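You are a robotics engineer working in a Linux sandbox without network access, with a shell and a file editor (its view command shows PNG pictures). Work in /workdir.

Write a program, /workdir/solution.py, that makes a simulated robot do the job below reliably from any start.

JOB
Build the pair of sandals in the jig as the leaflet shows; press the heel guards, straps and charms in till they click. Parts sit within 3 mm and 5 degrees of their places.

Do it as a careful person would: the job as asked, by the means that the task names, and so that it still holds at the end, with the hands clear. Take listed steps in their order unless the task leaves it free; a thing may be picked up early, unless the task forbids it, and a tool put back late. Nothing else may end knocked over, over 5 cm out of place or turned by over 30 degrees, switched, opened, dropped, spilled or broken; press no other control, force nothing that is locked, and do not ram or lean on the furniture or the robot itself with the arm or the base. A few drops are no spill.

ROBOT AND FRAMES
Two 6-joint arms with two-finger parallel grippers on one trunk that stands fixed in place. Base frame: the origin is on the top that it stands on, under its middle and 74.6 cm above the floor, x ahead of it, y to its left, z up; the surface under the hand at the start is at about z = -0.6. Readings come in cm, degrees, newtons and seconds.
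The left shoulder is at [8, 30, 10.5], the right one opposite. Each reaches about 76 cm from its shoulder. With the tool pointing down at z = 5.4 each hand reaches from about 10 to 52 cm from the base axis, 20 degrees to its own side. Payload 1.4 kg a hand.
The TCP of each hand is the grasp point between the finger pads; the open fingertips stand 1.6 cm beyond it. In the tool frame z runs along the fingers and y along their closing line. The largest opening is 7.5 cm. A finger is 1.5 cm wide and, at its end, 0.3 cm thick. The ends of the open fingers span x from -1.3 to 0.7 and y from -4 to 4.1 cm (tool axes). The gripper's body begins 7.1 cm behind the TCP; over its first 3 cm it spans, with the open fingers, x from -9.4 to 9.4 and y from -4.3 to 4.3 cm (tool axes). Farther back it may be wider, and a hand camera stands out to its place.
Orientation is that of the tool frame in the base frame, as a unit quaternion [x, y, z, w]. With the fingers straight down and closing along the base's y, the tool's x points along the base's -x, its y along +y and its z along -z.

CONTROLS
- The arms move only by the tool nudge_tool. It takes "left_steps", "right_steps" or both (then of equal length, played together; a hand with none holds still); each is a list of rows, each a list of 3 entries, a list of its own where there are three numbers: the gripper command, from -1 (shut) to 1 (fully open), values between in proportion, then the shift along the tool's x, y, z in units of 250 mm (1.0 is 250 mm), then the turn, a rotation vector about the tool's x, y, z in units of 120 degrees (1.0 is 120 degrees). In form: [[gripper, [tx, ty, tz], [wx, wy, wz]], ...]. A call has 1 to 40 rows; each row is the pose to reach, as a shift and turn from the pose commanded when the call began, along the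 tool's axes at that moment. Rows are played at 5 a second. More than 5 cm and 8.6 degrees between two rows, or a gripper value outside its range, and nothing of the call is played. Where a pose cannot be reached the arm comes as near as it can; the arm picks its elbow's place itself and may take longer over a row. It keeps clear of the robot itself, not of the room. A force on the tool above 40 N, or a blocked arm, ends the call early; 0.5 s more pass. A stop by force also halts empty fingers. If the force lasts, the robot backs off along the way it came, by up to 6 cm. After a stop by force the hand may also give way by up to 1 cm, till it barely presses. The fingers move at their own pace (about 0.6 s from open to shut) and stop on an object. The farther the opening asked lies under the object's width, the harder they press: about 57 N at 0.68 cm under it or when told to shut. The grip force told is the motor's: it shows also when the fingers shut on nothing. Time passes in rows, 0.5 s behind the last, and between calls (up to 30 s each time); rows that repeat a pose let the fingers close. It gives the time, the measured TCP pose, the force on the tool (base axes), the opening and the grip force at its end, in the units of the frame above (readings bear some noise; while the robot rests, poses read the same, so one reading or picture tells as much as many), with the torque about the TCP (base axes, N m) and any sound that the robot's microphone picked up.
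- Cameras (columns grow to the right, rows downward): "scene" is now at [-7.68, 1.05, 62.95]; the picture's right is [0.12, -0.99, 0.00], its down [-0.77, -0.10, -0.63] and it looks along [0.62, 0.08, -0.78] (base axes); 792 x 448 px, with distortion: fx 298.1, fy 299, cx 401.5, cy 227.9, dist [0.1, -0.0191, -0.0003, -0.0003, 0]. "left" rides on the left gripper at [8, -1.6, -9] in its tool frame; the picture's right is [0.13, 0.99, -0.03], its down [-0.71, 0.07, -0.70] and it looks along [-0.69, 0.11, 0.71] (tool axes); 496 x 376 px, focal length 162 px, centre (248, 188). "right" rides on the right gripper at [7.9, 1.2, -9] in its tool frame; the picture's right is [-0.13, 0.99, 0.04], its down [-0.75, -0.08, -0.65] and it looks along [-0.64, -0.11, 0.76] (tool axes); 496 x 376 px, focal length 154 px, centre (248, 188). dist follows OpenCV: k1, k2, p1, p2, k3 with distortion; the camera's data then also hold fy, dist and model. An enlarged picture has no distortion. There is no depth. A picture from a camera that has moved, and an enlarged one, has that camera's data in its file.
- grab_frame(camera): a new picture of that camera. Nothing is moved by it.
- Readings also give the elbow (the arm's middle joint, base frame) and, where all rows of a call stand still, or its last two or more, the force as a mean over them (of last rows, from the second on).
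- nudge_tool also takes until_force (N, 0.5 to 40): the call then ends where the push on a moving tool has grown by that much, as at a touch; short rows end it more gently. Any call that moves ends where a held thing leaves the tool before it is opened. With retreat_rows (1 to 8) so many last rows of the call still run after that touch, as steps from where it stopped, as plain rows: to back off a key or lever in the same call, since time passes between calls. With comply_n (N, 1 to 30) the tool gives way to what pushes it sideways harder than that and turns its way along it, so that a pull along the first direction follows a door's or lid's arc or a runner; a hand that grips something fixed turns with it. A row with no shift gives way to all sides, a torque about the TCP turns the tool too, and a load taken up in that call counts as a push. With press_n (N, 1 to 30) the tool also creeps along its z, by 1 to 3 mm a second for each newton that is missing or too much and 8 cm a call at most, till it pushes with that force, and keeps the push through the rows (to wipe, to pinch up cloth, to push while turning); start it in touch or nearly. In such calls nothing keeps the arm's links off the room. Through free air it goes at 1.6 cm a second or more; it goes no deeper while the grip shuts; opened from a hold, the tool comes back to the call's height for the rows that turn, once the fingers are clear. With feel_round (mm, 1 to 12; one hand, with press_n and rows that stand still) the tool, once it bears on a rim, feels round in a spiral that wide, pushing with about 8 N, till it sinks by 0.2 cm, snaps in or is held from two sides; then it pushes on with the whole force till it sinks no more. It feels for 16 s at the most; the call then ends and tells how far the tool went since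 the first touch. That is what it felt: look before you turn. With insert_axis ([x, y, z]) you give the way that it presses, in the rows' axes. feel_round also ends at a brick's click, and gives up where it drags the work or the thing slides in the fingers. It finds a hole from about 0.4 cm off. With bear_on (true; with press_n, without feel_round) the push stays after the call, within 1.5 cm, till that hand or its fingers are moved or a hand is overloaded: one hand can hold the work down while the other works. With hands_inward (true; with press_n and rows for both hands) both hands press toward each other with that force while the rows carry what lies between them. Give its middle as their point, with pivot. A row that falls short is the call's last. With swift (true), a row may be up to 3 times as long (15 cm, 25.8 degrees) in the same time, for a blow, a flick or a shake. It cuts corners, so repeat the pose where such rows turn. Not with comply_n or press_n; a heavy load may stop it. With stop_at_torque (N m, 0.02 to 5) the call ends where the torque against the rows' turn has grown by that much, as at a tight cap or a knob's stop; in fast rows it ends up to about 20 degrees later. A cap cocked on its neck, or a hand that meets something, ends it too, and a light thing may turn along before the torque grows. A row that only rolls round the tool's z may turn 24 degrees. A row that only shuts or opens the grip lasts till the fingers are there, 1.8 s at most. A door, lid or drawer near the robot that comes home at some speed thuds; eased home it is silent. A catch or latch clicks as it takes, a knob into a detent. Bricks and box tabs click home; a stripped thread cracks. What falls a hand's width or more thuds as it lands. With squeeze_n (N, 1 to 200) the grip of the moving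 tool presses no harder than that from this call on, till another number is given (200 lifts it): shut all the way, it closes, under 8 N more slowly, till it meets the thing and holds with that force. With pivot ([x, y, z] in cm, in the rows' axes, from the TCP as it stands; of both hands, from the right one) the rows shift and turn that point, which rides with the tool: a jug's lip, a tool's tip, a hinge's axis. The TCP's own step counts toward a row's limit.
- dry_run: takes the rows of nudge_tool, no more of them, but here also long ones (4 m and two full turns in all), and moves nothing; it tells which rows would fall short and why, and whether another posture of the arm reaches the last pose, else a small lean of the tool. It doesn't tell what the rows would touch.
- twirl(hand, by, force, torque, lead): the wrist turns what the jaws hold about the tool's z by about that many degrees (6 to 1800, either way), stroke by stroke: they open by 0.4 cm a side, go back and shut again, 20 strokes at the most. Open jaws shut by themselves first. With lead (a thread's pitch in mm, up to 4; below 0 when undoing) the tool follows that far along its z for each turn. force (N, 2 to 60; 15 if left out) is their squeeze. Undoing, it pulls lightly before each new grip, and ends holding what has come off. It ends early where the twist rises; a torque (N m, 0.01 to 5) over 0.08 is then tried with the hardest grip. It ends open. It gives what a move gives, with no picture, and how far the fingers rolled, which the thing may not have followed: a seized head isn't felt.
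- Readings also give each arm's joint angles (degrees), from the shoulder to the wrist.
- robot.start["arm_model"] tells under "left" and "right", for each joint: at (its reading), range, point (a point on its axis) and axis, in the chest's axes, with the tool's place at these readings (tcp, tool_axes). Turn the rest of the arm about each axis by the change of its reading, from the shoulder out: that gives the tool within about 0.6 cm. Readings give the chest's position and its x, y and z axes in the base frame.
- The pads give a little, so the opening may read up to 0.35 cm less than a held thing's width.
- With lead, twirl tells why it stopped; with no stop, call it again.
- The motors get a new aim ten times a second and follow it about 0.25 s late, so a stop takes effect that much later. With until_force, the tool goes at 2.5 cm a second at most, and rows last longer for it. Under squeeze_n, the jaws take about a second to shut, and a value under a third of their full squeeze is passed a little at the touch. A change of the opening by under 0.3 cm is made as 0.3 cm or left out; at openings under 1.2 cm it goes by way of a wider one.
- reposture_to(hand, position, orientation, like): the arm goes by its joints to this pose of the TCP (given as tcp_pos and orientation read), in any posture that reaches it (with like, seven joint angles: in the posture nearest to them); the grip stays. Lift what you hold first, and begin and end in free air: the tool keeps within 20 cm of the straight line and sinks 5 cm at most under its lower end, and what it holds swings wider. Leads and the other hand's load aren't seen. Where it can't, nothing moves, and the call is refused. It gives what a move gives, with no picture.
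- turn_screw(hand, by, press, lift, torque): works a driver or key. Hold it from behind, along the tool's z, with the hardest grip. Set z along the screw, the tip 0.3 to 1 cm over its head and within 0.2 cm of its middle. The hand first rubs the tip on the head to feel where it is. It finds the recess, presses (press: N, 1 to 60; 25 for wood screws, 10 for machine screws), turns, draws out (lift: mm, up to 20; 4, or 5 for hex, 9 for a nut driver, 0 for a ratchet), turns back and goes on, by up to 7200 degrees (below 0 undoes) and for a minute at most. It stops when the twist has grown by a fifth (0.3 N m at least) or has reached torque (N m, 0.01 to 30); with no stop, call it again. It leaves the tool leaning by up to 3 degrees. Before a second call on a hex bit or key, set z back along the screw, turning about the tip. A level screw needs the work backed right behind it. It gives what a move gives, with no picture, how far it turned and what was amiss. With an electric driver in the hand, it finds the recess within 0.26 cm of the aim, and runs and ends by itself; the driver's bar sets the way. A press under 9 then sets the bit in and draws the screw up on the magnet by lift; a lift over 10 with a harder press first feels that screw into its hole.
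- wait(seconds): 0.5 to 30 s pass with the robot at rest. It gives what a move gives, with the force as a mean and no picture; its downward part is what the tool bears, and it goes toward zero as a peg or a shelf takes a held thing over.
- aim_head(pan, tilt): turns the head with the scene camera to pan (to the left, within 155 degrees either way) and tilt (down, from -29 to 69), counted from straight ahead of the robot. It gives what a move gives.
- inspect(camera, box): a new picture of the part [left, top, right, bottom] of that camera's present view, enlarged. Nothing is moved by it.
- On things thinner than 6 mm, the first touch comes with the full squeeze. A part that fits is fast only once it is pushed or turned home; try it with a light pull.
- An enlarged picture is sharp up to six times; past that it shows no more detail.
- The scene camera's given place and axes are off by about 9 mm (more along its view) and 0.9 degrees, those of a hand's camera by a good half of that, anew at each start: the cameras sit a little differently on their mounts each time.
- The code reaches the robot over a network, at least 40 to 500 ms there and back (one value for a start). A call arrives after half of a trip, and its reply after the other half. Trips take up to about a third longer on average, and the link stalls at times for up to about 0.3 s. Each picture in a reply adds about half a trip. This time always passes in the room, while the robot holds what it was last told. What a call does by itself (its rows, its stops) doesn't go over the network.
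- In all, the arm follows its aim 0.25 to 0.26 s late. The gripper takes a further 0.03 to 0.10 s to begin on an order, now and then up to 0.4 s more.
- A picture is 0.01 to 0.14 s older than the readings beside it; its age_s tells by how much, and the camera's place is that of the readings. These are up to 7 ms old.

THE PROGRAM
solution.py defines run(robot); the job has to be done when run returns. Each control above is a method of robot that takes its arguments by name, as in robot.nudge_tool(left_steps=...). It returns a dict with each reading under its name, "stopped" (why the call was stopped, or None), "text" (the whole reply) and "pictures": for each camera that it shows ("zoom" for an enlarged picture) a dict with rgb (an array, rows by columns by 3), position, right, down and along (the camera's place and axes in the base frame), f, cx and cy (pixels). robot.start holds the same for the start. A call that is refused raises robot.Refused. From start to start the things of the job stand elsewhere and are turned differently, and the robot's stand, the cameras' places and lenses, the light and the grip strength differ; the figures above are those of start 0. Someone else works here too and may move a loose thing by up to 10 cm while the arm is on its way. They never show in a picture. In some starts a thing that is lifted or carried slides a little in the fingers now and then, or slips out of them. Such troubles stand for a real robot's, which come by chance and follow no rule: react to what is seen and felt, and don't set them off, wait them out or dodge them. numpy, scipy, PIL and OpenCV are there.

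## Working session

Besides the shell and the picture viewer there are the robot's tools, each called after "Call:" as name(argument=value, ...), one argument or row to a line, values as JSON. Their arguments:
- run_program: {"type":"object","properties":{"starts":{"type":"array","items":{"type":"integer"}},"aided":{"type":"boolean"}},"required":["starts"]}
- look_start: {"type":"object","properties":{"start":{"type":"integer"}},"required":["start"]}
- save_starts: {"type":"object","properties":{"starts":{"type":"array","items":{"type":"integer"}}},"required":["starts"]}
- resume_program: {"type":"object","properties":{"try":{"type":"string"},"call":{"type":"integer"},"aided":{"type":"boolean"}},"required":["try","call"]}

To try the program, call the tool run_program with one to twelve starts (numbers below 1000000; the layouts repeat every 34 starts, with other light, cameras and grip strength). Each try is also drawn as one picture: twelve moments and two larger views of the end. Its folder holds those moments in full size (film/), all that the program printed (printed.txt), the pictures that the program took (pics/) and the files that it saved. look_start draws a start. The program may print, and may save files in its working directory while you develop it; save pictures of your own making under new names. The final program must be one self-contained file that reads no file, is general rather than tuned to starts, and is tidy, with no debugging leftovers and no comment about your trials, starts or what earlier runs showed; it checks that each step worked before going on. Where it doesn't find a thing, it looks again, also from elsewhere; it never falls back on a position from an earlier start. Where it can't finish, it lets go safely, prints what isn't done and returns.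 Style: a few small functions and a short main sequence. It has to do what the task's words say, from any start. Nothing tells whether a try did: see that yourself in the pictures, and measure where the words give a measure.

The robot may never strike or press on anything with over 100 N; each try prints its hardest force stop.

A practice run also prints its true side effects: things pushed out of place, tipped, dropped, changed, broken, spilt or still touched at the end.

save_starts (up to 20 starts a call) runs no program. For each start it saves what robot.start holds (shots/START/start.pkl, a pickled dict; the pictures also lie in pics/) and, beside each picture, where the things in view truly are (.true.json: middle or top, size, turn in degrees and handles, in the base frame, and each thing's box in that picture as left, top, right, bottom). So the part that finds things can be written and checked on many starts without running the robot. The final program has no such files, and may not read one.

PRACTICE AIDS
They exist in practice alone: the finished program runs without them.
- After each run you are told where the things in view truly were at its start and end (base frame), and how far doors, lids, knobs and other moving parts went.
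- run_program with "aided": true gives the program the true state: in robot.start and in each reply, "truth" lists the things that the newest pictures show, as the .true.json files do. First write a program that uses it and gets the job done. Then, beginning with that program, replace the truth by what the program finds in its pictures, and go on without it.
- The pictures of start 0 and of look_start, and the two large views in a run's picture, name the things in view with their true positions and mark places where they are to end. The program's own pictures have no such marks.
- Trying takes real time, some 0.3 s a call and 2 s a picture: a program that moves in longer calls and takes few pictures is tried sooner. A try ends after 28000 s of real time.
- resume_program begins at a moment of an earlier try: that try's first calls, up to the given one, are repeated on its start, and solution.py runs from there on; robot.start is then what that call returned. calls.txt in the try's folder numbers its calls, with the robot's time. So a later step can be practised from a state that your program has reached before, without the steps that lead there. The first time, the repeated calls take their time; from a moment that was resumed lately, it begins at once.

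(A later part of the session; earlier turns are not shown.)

Call:
run_program(
  starts=[76,77,78,79,80,81],
)

```text
start 76: the program ran to its end; ended at 3866 s after 1690 calls; force stops 0; side effects: none; picture: runs/047_start76/film.png
truly, at the start (base frame, cm): left-foot sandal sole middle [22.4, -30.5, 0.7], turned 135.0 degrees; round heel cushion middle [15.5, 31.9, 0.1], turned -112.0 degrees; square toe cushion middle [44.9, 35.6, 0.1], turned -55.0 degrees; left-foot footbed middle [18.7, 1.1, 0.1], turned -117.0 degrees; right-foot sandal sole middle [40.1, 60.1, 0.7], turned 119.0 degrees; round heel cushion middle [19.2, 21.3, 0.1], turned 69.0 degrees; square toe cushion middle [21.4, 14.7, 0.1], turned 76.0 degrees; right-foot footbed middle [22.4, 49.1, 0.1], turned 130.0 degrees; orange heel guard middle [23.1, 9.7, 0.7], turned 17.0 degrees; orange sandal strap middle [40.6, 49.0, 2.0], turned -16.0 degrees; yellow star charm middle [37.3, 0.9, 0.4], turned -57.0 degrees; blue ball charm middle [45.6, -9.5, 0.4], turned 124.0 degrees; white cloud charm middle [53.6, -1.3, 0.2], turned -40.0 degrees; teal heel guard middle [20.1, 37.7, 0.7], turned -113.0 degrees; teal sandal strap middle [63.6, 13.2, 2.0], turned -75.0 degrees; purple flower charm middle [37.1, 23.6, 0.8], turned -68.0 degrees
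truly, at the end (base frame, cm): left-foot sandal sole middle [39.5, 21.2, 1.1], turned -99.0 degrees; square toe cushion middle [42.7, 20.8, 1.3], turned -99.0 degrees; left-foot footbed middle [39.7, 21.1, 2.1], turned -98.0 degrees; right-foot sandal sole middle [38.0, 11.3, 1.1], turned -99.0 degrees; right-foot footbed middle [38.2, 11.3, 2.1], turned -98.0 degrees; orange heel guard middle [32.5, 22.3, 2.7], turned -98.0 degrees; orange sandal strap middle [42.5, 20.7, 3.2], turned -99.0 degrees; yellow star charm middle [44.4, 20.4, 5.6], turned -98.0 degrees; blue ball charm middle [42.5, 20.7, 5.6], turned 159.0 degrees; white cloud charm middle [40.7, 21.1, 5.6], turned -98.0 degrees; teal heel guard middle [30.2, 12.6, 3.7], turned 82.0 degrees; teal sandal strap middle [41.0, 10.9, 3.2], turned -99.0 degrees; purple flower charm middle [42.8, 10.7, 5.6], turned 45.0 degrees; red heart charm middle [40.9, 10.9, 5.6], turned -96.0 degrees; green diamond charm middle [30.3, -6.7, 0.4], turned -71.0 degrees

start 77: the program ran to its end; ended at 3284 s after 1867 calls; force stops 0; side effects: none; picture: runs/047_start77/film.png
truly, at the start (base frame, cm): left-foot sandal sole middle [55.0, -31.1, 0.1], turned 17.0 degrees; round heel cushion middle [17.7, 13.9, -0.6], turned -138.0 degrees; square toe cushion middle [20.5, -1.0, -0.6], turned 65.0 degrees; left-foot footbed middle [13.6, 46.0, -0.5], turned 169.0 degrees; right-foot sandal sole middle [31.0, 36.7, 0.1], turned -87.0 degrees; round heel cushion middle [43.3, -22.3, -0.6], turned 76.0 degrees; square toe cushion middle [14.6, 30.7, -0.6], turned 31.0 degrees; right-foot footbed middle [23.1, -20.5, -0.5], turned -113.0 degrees; orange heel guard middle [60.6, 7.4,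 0.1], turned 147.0 degrees; orange sandal strap middle [39.1, 29.7, 1.3], turned -164.0 degrees; yellow star charm middle [26.6, -6.0, -0.3], turned 94.0 degrees; blue ball charm middle [38.1, 4.9, 0.1], turned 149.0 degrees; white cloud charm middle [47.7, 17.2, -0.4], turned -130.0 degrees; teal heel guard middle [59.5, -11.3, 0.1], turned 14.0 degrees; teal sandal strap middle [20.5, -37.0, 1.3], turned 93.0 degrees; red heart charm middle [61.5, -5.0, -0.2], turned -64.0 degrees
truly, at the end (base frame, cm): left-foot sandal sole middle [36.1, 14.5, 0.5], turned -78.0 degrees; square toe cushion middle [39.3, 15.1, 0.6], turned 102.0 degrees; left-foot footbed middle [13.6, 46.0, -0.5], turned 169.0 degrees; right-foot sandal sole middle [38.0, 4.6, 0.5], turned -78.0 degrees; round heel cushion middle [30.9, 13.3, 0.6], turned -33.0 degrees; right-foot footbed middle [38.2, 4.7, 1.5], turned -78.0 degrees; orange heel guard middle [60.3, 9.0, 0.1], turned 158.0 degrees; orange sandal strap middle [39.1, 15.1, 2.6], turned -78.0 degrees; yellow star charm middle [41.0, 15.4, 5.0], turned -151.0 degrees; blue ball charm middle [39.1, 15.1, 5.0], turned 157.0 degrees; white cloud charm middle [46.9, 19.7, -0.4], turned -107.0 degrees; teal heel guard middle [31.1, 3.2, 2.1], turned -78.0 degrees; teal sandal strap middle [41.0, 5.2, 2.6], turned -79.0 degrees; purple flower charm middle [42.9, 5.6, 5.0], turned -77.0 degrees; red heart charm middle [41.0, 5.2, 5.0], turned -76.0 degrees; green diamond charm middle [39.1, 4.9, 5.0], turned 7.0 degrees

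start 78: the program ran to its end; ended at 195 s after 133 calls; force stops 0; side effects: none; picture: runs/047_start78/film.png
truly, at the start (base frame, cm): left-foot sandal sole middle [45.5, 10.8, 0.3], turned -69.0 degrees; square toe cushion middle [26.9, 4.7, -0.3], turned -105.0 degrees; left-foot footbed middle [21.2, -5.6, -0.3], turned 23.0 degrees; right-foot sandal sole middle [-1.5, 61.5, 0.3], turned -18.0 degrees; round heel cushion middle [7.0, 46.6, -0.3], turned 73.0 degrees; square toe cushion middle [19.7, 16.0, -0.3], turned -38.0 degrees; right-foot footbed middle [29.0, 64.8, -0.3], turned 45.0 degrees; orange heel guard middle [35.0, -6.6, 0.3], turned 116.0 degrees; orange sandal strap middle [13.0, 51.2, 1.6], turned 98.0 degrees; yellow star charm middle [29.6, 16.6, 0.0], turned 15.0 degrees; blue ball charm middle [32.2, 52.0, 0.0], turned 124.0 degrees; white cloud charm middle [25.1, 18.0, 0.0], turned -37.0 degrees; teal heel guard middle [53.5, 35.7, 0.3], turned 2.0 degrees; teal sandal strap middle [56.1, -3.4, 1.6], turned -118.0 degrees; purple flower charm middle [33.4, 39.4, 0.4], turned -19.0 degrees; red heart charm middle [45.3, 43.4, 0.0], turned 123.0 degrees
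truly, at the end (base frame, cm): left-foot sandal sole middle [45.5, 10.8, 0.3], turned -69.0 degrees; square toe cushion middle [26.9, 4.7, -0.3], turned -105.0 degrees; left-foot footbed middle [21.2, -5.6, -0.3], turned 23.0 degrees; square toe cushion middle [19.7, 16.0, -0.3], turned -38.0 degrees; right-foot footbed middle [29.0, 64.8, -0.3], turned 45.0 degrees; orange heel guard middle [35.0, -6.6, 0.3], turned 116.0 degrees; orange sandal strap middle [13.0, 51.2, 1.6], turned 98.0 degrees; yellow star charm middle [29.6, 16.6, 0.0], turned 15.0 degrees; blue ball charm middle [32.2, 52.0, 0.0], turned 124.0 degrees; white cloud charm middle [25.1, 18.0, 0.0], turned -37.0 degrees; teal heel guard middle [53.5, 35.7, 0.3], turned 2.0 degrees; teal sandal strap middle [56.1, -3.4, 1.6], turned -118.0 degrees; purple flower charm middle [33.4, 39.4, 0.4], turned -19.0 degrees; red heart charm middle [45.3, 43.4, 0.0], turned 123.0 degrees; green diamond charm middle [49.9, 27.7, 0.0], turned 114.0 degrees; charm holder middle [44.3, 29.1, 0.0], turned -99.0 degrees
  return _methods._mean(a, axis=axis, dtype=dtype,
  ret = ret.dtype.type(ret / rcount)
crash

start 79: the program ran to its end; ended at 2451 s after 1003 calls; force stops 0; side effects: none; picture: runs/047_start79/film.png
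truly, at the start (base frame, cm): left-foot sandal sole middle [23.8, -26.5, 0.3], turned -165.0 degrees; round heel cushion middle [22.6, 21.4, -0.4], turned 46.0 degrees; square toe cushion middle [40.9, 34.1, -0.4], turned -26.0 degrees; left-foot footbed middle [36.1, 49.4, -0.3], turned -81.0 degrees; right-foot sandal sole middle [41.8, 62.0, 0.3], turned 85.0 degrees; round heel cushion middle [20.1, 4.2, -0.4], turned 12.0 degrees; square toe cushion middle [18.2, 25.1, -0.4], turned 176.0 degrees; right-foot footbed middle [34.5, -11.9, -0.3], turned 0.0 degrees; orange heel guard middle [22.6, 38.1, 0.3], turned 20.0 degrees; orange sandal strap middle [55.8, 32.4, 1.5], turned 31.0 degrees; yellow star charm middle [65.4, 7.2, -0.1], turned 85.0 degrees; blue ball charm middle [54.8, 25.6, -0.1], turned -77.0 degrees; white cloud charm middle [25.4, 30.5, -0.2], turned 95.0 degrees; teal heel guard middle [62.0, 3.2, 0.3], turned 102.0 degrees; teal sandal strap middle [47.1, -11.7, 1.5], turned -162.0 degrees; purple flower charm middle [46.3, 10.4, 0.3], turned -11.0 degrees
truly, at the end (base frame, cm): left-foot sandal sole middle [42.6, 21.4, 0.7], turned -102.0 degrees; square toe cushion middle [45.8, 20.8, 0.8], turned -102.0 degrees; left-foot footbed middle [42.8, 21.4, 1.7], turned -102.0 degrees; right-foot sandal sole middle [40.5, 11.5, 0.7], turned -102.0 degrees; right-foot footbed middle [40.6, 11.5, 1.7], turned -102.0 degrees; orange heel guard middle [35.7, 22.8, 2.2], turned -100.0 degrees; orange sandal strap middle [45.5, 20.8, 2.8], turned -101.0 degrees; yellow star charm middle [66.7, 6.7, -0.2], turned 50.0 degrees; blue ball charm middle [45.5, 20.8, 5.2], turned 139.0 degrees; white cloud charm middle [43.7, 21.1, 5.2], turned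 -99.0 degrees; teal heel guard middle [65.1, 0.9, 0.3], turned 99.0 degrees; teal sandal strap middle [43.4, 10.9, 2.8], turned -102.0 degrees; purple flower charm middle [45.3, 10.5, 5.2], turned -175.0 degrees; red heart charm middle [43.4, 10.9, 5.2], turned -99.0 degrees; green diamond charm middle [41.6, 11.3, 5.2], turned 170.0 degrees

start 80: the program ran to its end; ended at 2753 s after 1302 calls; force stops 0; side effects: none; picture: runs/047_start80/film.png
truly, at the start (base frame, cm): left-foot sandal sole middle [28.8, -40.9, 0.7], turned -141.0 degrees; round heel cushion middle [28.5, 23.0, 0.0], turned -136.0 degrees; square toe cushion middle [22.0, 52.5, 0.0], turned -118.0 degrees; left-foot footbed middle [30.5, 31.7, 0.1], turned -83.0 degrees; right-foot sandal sole middle [35.9, 39.8, 0.7], turned -90.0 degrees; round heel cushion middle [60.8, 0.7, 0.0], turned -154.0 degrees; square toe cushion middle [13.6, 1.4, 0.0], turned -151.0 degrees; right-foot footbed middle [27.6, -22.8, 0.1], turned -46.0 degrees; orange heel guard middle [60.8, 8.1, 0.7], turned 174.0 degrees; orange sandal strap middle [42.8, 20.2, 1.9], turned 66.0 degrees; yellow star charm middle [20.6, -2.9, 0.3], turned -5.0 degrees; blue ball charm middle [35.5, -0.9, 0.7], turned -11.0 degrees; white cloud charm middle [31.7, -20.7, 1.1], turned 102.0 degrees; teal heel guard middle [57.0, -22.4, 0.7], turned -76.0 degrees; teal sandal strap middle [51.7, -14.8, 1.9], turned -125.0 degrees; purple flower charm middle [37.2, 14.6, 0.3], turned 87.0 degrees
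truly, at the end (base frame, cm): left-foot sandal sole middle [35.2, 7.5, 1.1], turned -90.0 degrees; round heel cushion middle [29.9, 7.5, 1.2], turned -136.0 degrees; left-foot footbed middle [35.3, 7.4, 2.1], turned -91.0 degrees; right-foot sandal sole middle [35.1, -2.7, 1.1], turned -91.0 degrees; round heel cushion middle [62.4, -0.9, 0.0], turned -161.0 degrees; right-foot footbed middle [35.2, -2.6, 2.1], turned -91.0 degrees; orange heel guard middle [19.6, 9.0, 0.7], turned 76.0 degrees; orange sandal strap middle [38.2, 7.4, 3.2], turned -90.0 degrees; yellow star charm middle [40.1, 7.4, 5.6], turned 127.0 degrees; blue ball charm middle [38.2, 7.4, 5.6], turned -105.0 degrees; white cloud charm middle [36.4, 7.4, 5.6], turned -91.0 degrees; teal heel guard middle [28.0, -2.5, 2.6], turned -92.0 degrees; teal sandal strap middle [38.1, -2.7, 3.2], turned -92.0 degrees; purple flower charm middle [40.0, -2.7, 5.6], turned 52.0 degrees; red heart charm middle [38.1, -2.7, 5.6], turned -91.0 degrees; green diamond charm middle [36.2, -2.6, 5.6], turned -179.0 degrees

start 81: the program ran to its end; ended at 2268 s after 1153 calls; force stops 2, the hardest at 60 N; side effects: none; picture: runs/047_start81/film.png
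truly, at the start (base frame, cm): left-foot sandal sole middle [21.7, -11.1, 0.2], turned 72.0 degrees; round heel cushion middle [14.7, 22.4, -0.5], turned 13.0 degrees; square toe cushion middle [30.0, -2.2, -0.5], turned -127.0 degrees; left-foot footbed middle [21.7, 50.5, -0.4], turned -88.0 degrees; right-foot sandal sole middle [26.1, 67.8, 0.2], turned -157.0 degrees; round heel cushion middle [16.1, 32.8, -0.5], turned 33.0 degrees; right-foot footbed middle [40.7, -5.8, -0.4], turned -85.0 degrees; orange heel guard middle [13.7, 9.9, 0.2], turned -93.0 degrees; orange sandal strap middle [26.4, -25.5, 1.4], turned -175.0 degrees; yellow star charm middle [40.7, 8.7, -0.2], turned 36.0 degrees; blue ball charm middle [57.7, 22.5, -0.2], turned 24.0 degrees; white cloud charm middle [18.8, 49.8, 0.6], turned 130.0 degrees; teal heel guard middle [12.4, 43.5, 0.2], turned 72.0 degrees; teal sandal strap middle [40.8, 43.2, 1.4], turned -128.0 degrees; purple flower charm middle [31.2, 44.9, -0.2], turned -29.0 degrees; red heart charm middle [36.2, 18.4, 0.2], turned 146.0 degrees
truly, at the end (base frame, cm): left-foot sandal sole middle [33.9, 28.0, 0.6], turned -90.0 degrees; left-foot footbed middle [34.2, 28.0, 1.6], turned -90.0 degrees; right-foot sandal sole middle [34.1, 17.9, 0.6], turned -89.0 degrees; right-foot footbed middle [34.3, 18.0, 1.6], turned -89.0 degrees; orange heel guard middle [33.2, -10.4, 0.2], turned -29.0 degrees; orange sandal strap middle [37.0, 28.0, 2.7], turned -90.0 degrees; yellow star charm middle [38.9, 28.1, 5.1], turned -18.0 degrees; blue ball charm middle [37.0, 28.0, 5.1], turned 45.0 degrees; white cloud charm middle [35.1, 28.0, 5.1], turned -89.0 degrees; teal heel guard middle [27.0, 17.8, 2.2], turned -90.0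 degrees; teal sandal strap middle [37.1, 18.0, 2.7], turned -88.0 degrees; purple flower charm middle [39.0, 18.1, 5.1], turned -17.0 degrees; red heart charm middle [37.1, 18.0, 5.1], turned -87.0 degrees; green diamond charm middle [35.2, 18.0, 5.1], turned 0.0 degrees
```

```bash
cd /workdir; sed -i "s/    print(r.split('\/')\[-1\],n,re.sub(\(.*\)))$/    print(r.split('start')[-1],n,re.sub(r'l{5,}',lambda m:'l%d'%len(m[0]),re.sub(\1)))/" R; ./R 047 | cut -c1-1500; sort -k2 -n mem.txt | tail -1; for s in 76 77 79 80 81; do cp runs/047_start$s/layout.pkl layouts/$((s%34)).pkl; grep "==" runs/047_start$s/log.txt | tail -1 | sed 's/.*real/real/'; done | xargs; tail -12 runs/047_start78/log.txt | cut -c1-150
```

```text
76 1689 O|lsol aaD.m||||rrou SlSlD.m||||ogua a<sit@415><gone@430>laD.<gone@489>laD.mm|tgua aD..mmFaaaa<sit@691><gone@706>lD.mmFaaa<sit@796><gone@811>lD..<gone@857>llll<gone@895>llll<gone@933> GAVE@933 ||tstr aD<sit@1002>D...mm|wclo Slaa.<gone@1105>la<miss@1123>aa.D........m|||gdia aaaaaaaaaaaaaaaa GAVE@1598 ||
77 1865 Olll<gone@101>lll<gone@115>lll<gone@129>l23|lsol aaD.m||||rrou D<moved@417><gone@425>lD.mm|rsqu SlSlaSll<gone@522>l24<unseen@646>llSl<nohand@672><nohand@674><nohand@676><nohand@678><nohand@680><nohand@682><nohand@684><nohand@686><nohand@688> GAVE@688 |lfoo <nohand@691><nohand@693><nohand@695><nohand@697><nohand@699><nohand@701><nohand@703><nohand@705><nohand@707><nohand@709><nohand@711><nohand@713><nohand@715><nohand@717><nohand@719><nohand@721> GAVE@721 ||ogua a<reach@752>a<sit@764><gone@780>lllla<reach@817>a<reach@824>Sla<sit@847><gone@862>llllSla<sit@919><gone@934>lllla<reach@975><gone@989>lSlSlSl GAVE@1020 |tgua SlaD.mm||tstr D.....mm<seat@1181>aD..mm|wclo Sl<gone@1248>ll<gone@1260>lll<gone@1274>l14Sl<gone@1387>ll<gone@1399>lll<gone@1412>l17<gone@1524>l8<gone@1614>lll<gone@1627>lll<gone@1639>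 GAVE@1639 |bbal D...m||gdia D<reach@1721>D.m|rhea aaD..mm|
78 131 Ollll CRASH@131 
79 1002 O|lsol aD<drop@133><gone@147>llllD.m||lrou D.mmm||||||ogua aD.mmFaaaD.mm|tgua Sla<moved@578>SlSlSlSlSl<nohand@631><nohand@636><nohand@638><nohand@644><nohand@646><nohand@652><nohand@654><nohand@660><nohand@662> GAVE@662 |||wclo aa.D.m|bbal D<moved@819>D.m|ysta <nohand@848><nohand@851><nohand@854><nohand@856><nohand@859><nohand@862><nohand@864><nohand@867><nohand@870><nohand@872><nohand@875><nohand@878><nohand@880><nohand@883><nohand@886><nohand@888> GAVE@888 |||
80 1301 O|lsol aaD.m||||rrou SlSlaSlSlSlSlSlSla<nohand@384><nohand@387><nohand@389>SlSl<nohand@411> GAVE@411 ||||ogua <gone@520>lla<sit@539><gone@552>llllSlSlSla<sit@631><gone@645>llll<nohand@677><nohand@679><nohand@682>SlSlaD.<gone@763> GAVE@763 |tgua a<sit@780><gone@795>lllla<drop@843><gone@855>la<sit@871><gone@886>la<sit@901><gone@916>laD.mm||tstr D...mm|wclo aa.D<sit@1114>D..m||||rhea D...m|
81 1153 Olll|lsol aaD.m||lrou D<FORCE@224>D.m||rrou S<short@280>D<FORCE@286>D.m||||ogua a<sit@416><gone@430>llllaD.mmFaa<sit@551>D.<gone@594>llllaD<short@657>aaaaaa GAVE@774 ||ostr <gone@838>laD.mm||wclo aa.D.m|bbal D<reach@998>D..m||||
12:26:04 1045 13 1.79
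real 3117 cpu 754 real 2397 cpu 392 real 1655 cpu 167 real 1853 cpu 156 real 1674 cpu 185
               ~~~~~~~^^^^^^^^^^^^^^^^^^^^^^^^^^^^^^^^^^^^^^^^
  File "/workdir/sandals.py", line 1013, in matches
    found.append(best_pose(part, poses, view.cropped(middle, 1.7 * part.mesh.size + 1), reach, (.5, .5, .1, 2, 2, 10), 2))
                 ~~~~~~~~~^^^^^^^^^^^^^^^^^^^^^^^^^^^^^^^^^^^^^^^^^^^^^^^^^^^^^^^^^^^^^^^^^^^^^^^^^^^^^^^^^^^^^^^^^^^^^^^
  File "/workdir/sandals.py", line 597, in best_pose
    scores, slid = search(part.mesh, poses, view, reach, part.colour, blockers)
                   ~~~~~~^^^^^^^^^^^^^^^^^^^^^^^^^^^^^^^^^^^^^^^^^^^^^^^^^^^^^^
  File "/workdir/sandals.py", line 579, in search
    small = cv2.resize(view.rgb, None, fx=scale, fy=scale, interpolation=cv2.INTER_AREA)
cv2.error: OpenCV(4.12.0) /io/opencv/modules/imgproc/src/resize.cpp:4211: error: (-215:Assertion failed) inv_scale_x > 0 in function 'resize'
```

```bash
cd /workdir; ls; wc -l src/*.py
```

```text
B
L
R
S
__pycache__
build.sh
bundle.py
calibs.pkl
charmposes.pkl
dev.py
devrun.py
e.py
guardposes.pkl
jigfit.pkl
jigfit2.pkl
kin.py
layouts
lib.py
mem.txt
models.py
mont.py
o1
o2
old
old_collect.py
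outlines.pkl
pics
runs
sandals.py
shots
snaps.py
solution.py
src
src_046
start0
sub.py
t1.py
t10.py
t11.py
t12.py
t13.py
t14.py
t15.py
t16.py
t17.py
t18.py
t19.py
t2.py
t20.py
t21.py
t22.py
t23.py
t24.py
t25.py
t26.py
t27.py
t28.py
t29.py
t3.py
t30.py
t31.py
t32.py
t33.py
t34.py
t35.py
t36.py
t37.py
t38.py
t39.py
t4.py
t40.py
t41.py
t42.py
t43.py
t44.py
t45.py
t46.py
t47.py
t48.py
t49.py
t5.py
t50.py
t6.py
t7.py
t8.py
t9.py
v
vis.py
   187 src/1_geometry.py
    15 src/1z_dev.py
   190 src/2_parts.py
   211 src/3_vision.py
   257 src/4_arm.py
   210 src/5_survey.py
   165 src/6_moves.py
   252 src/7_bench.py
   196 src/8_grasps.py
   416 src/9_skills.py
  2099 total
```

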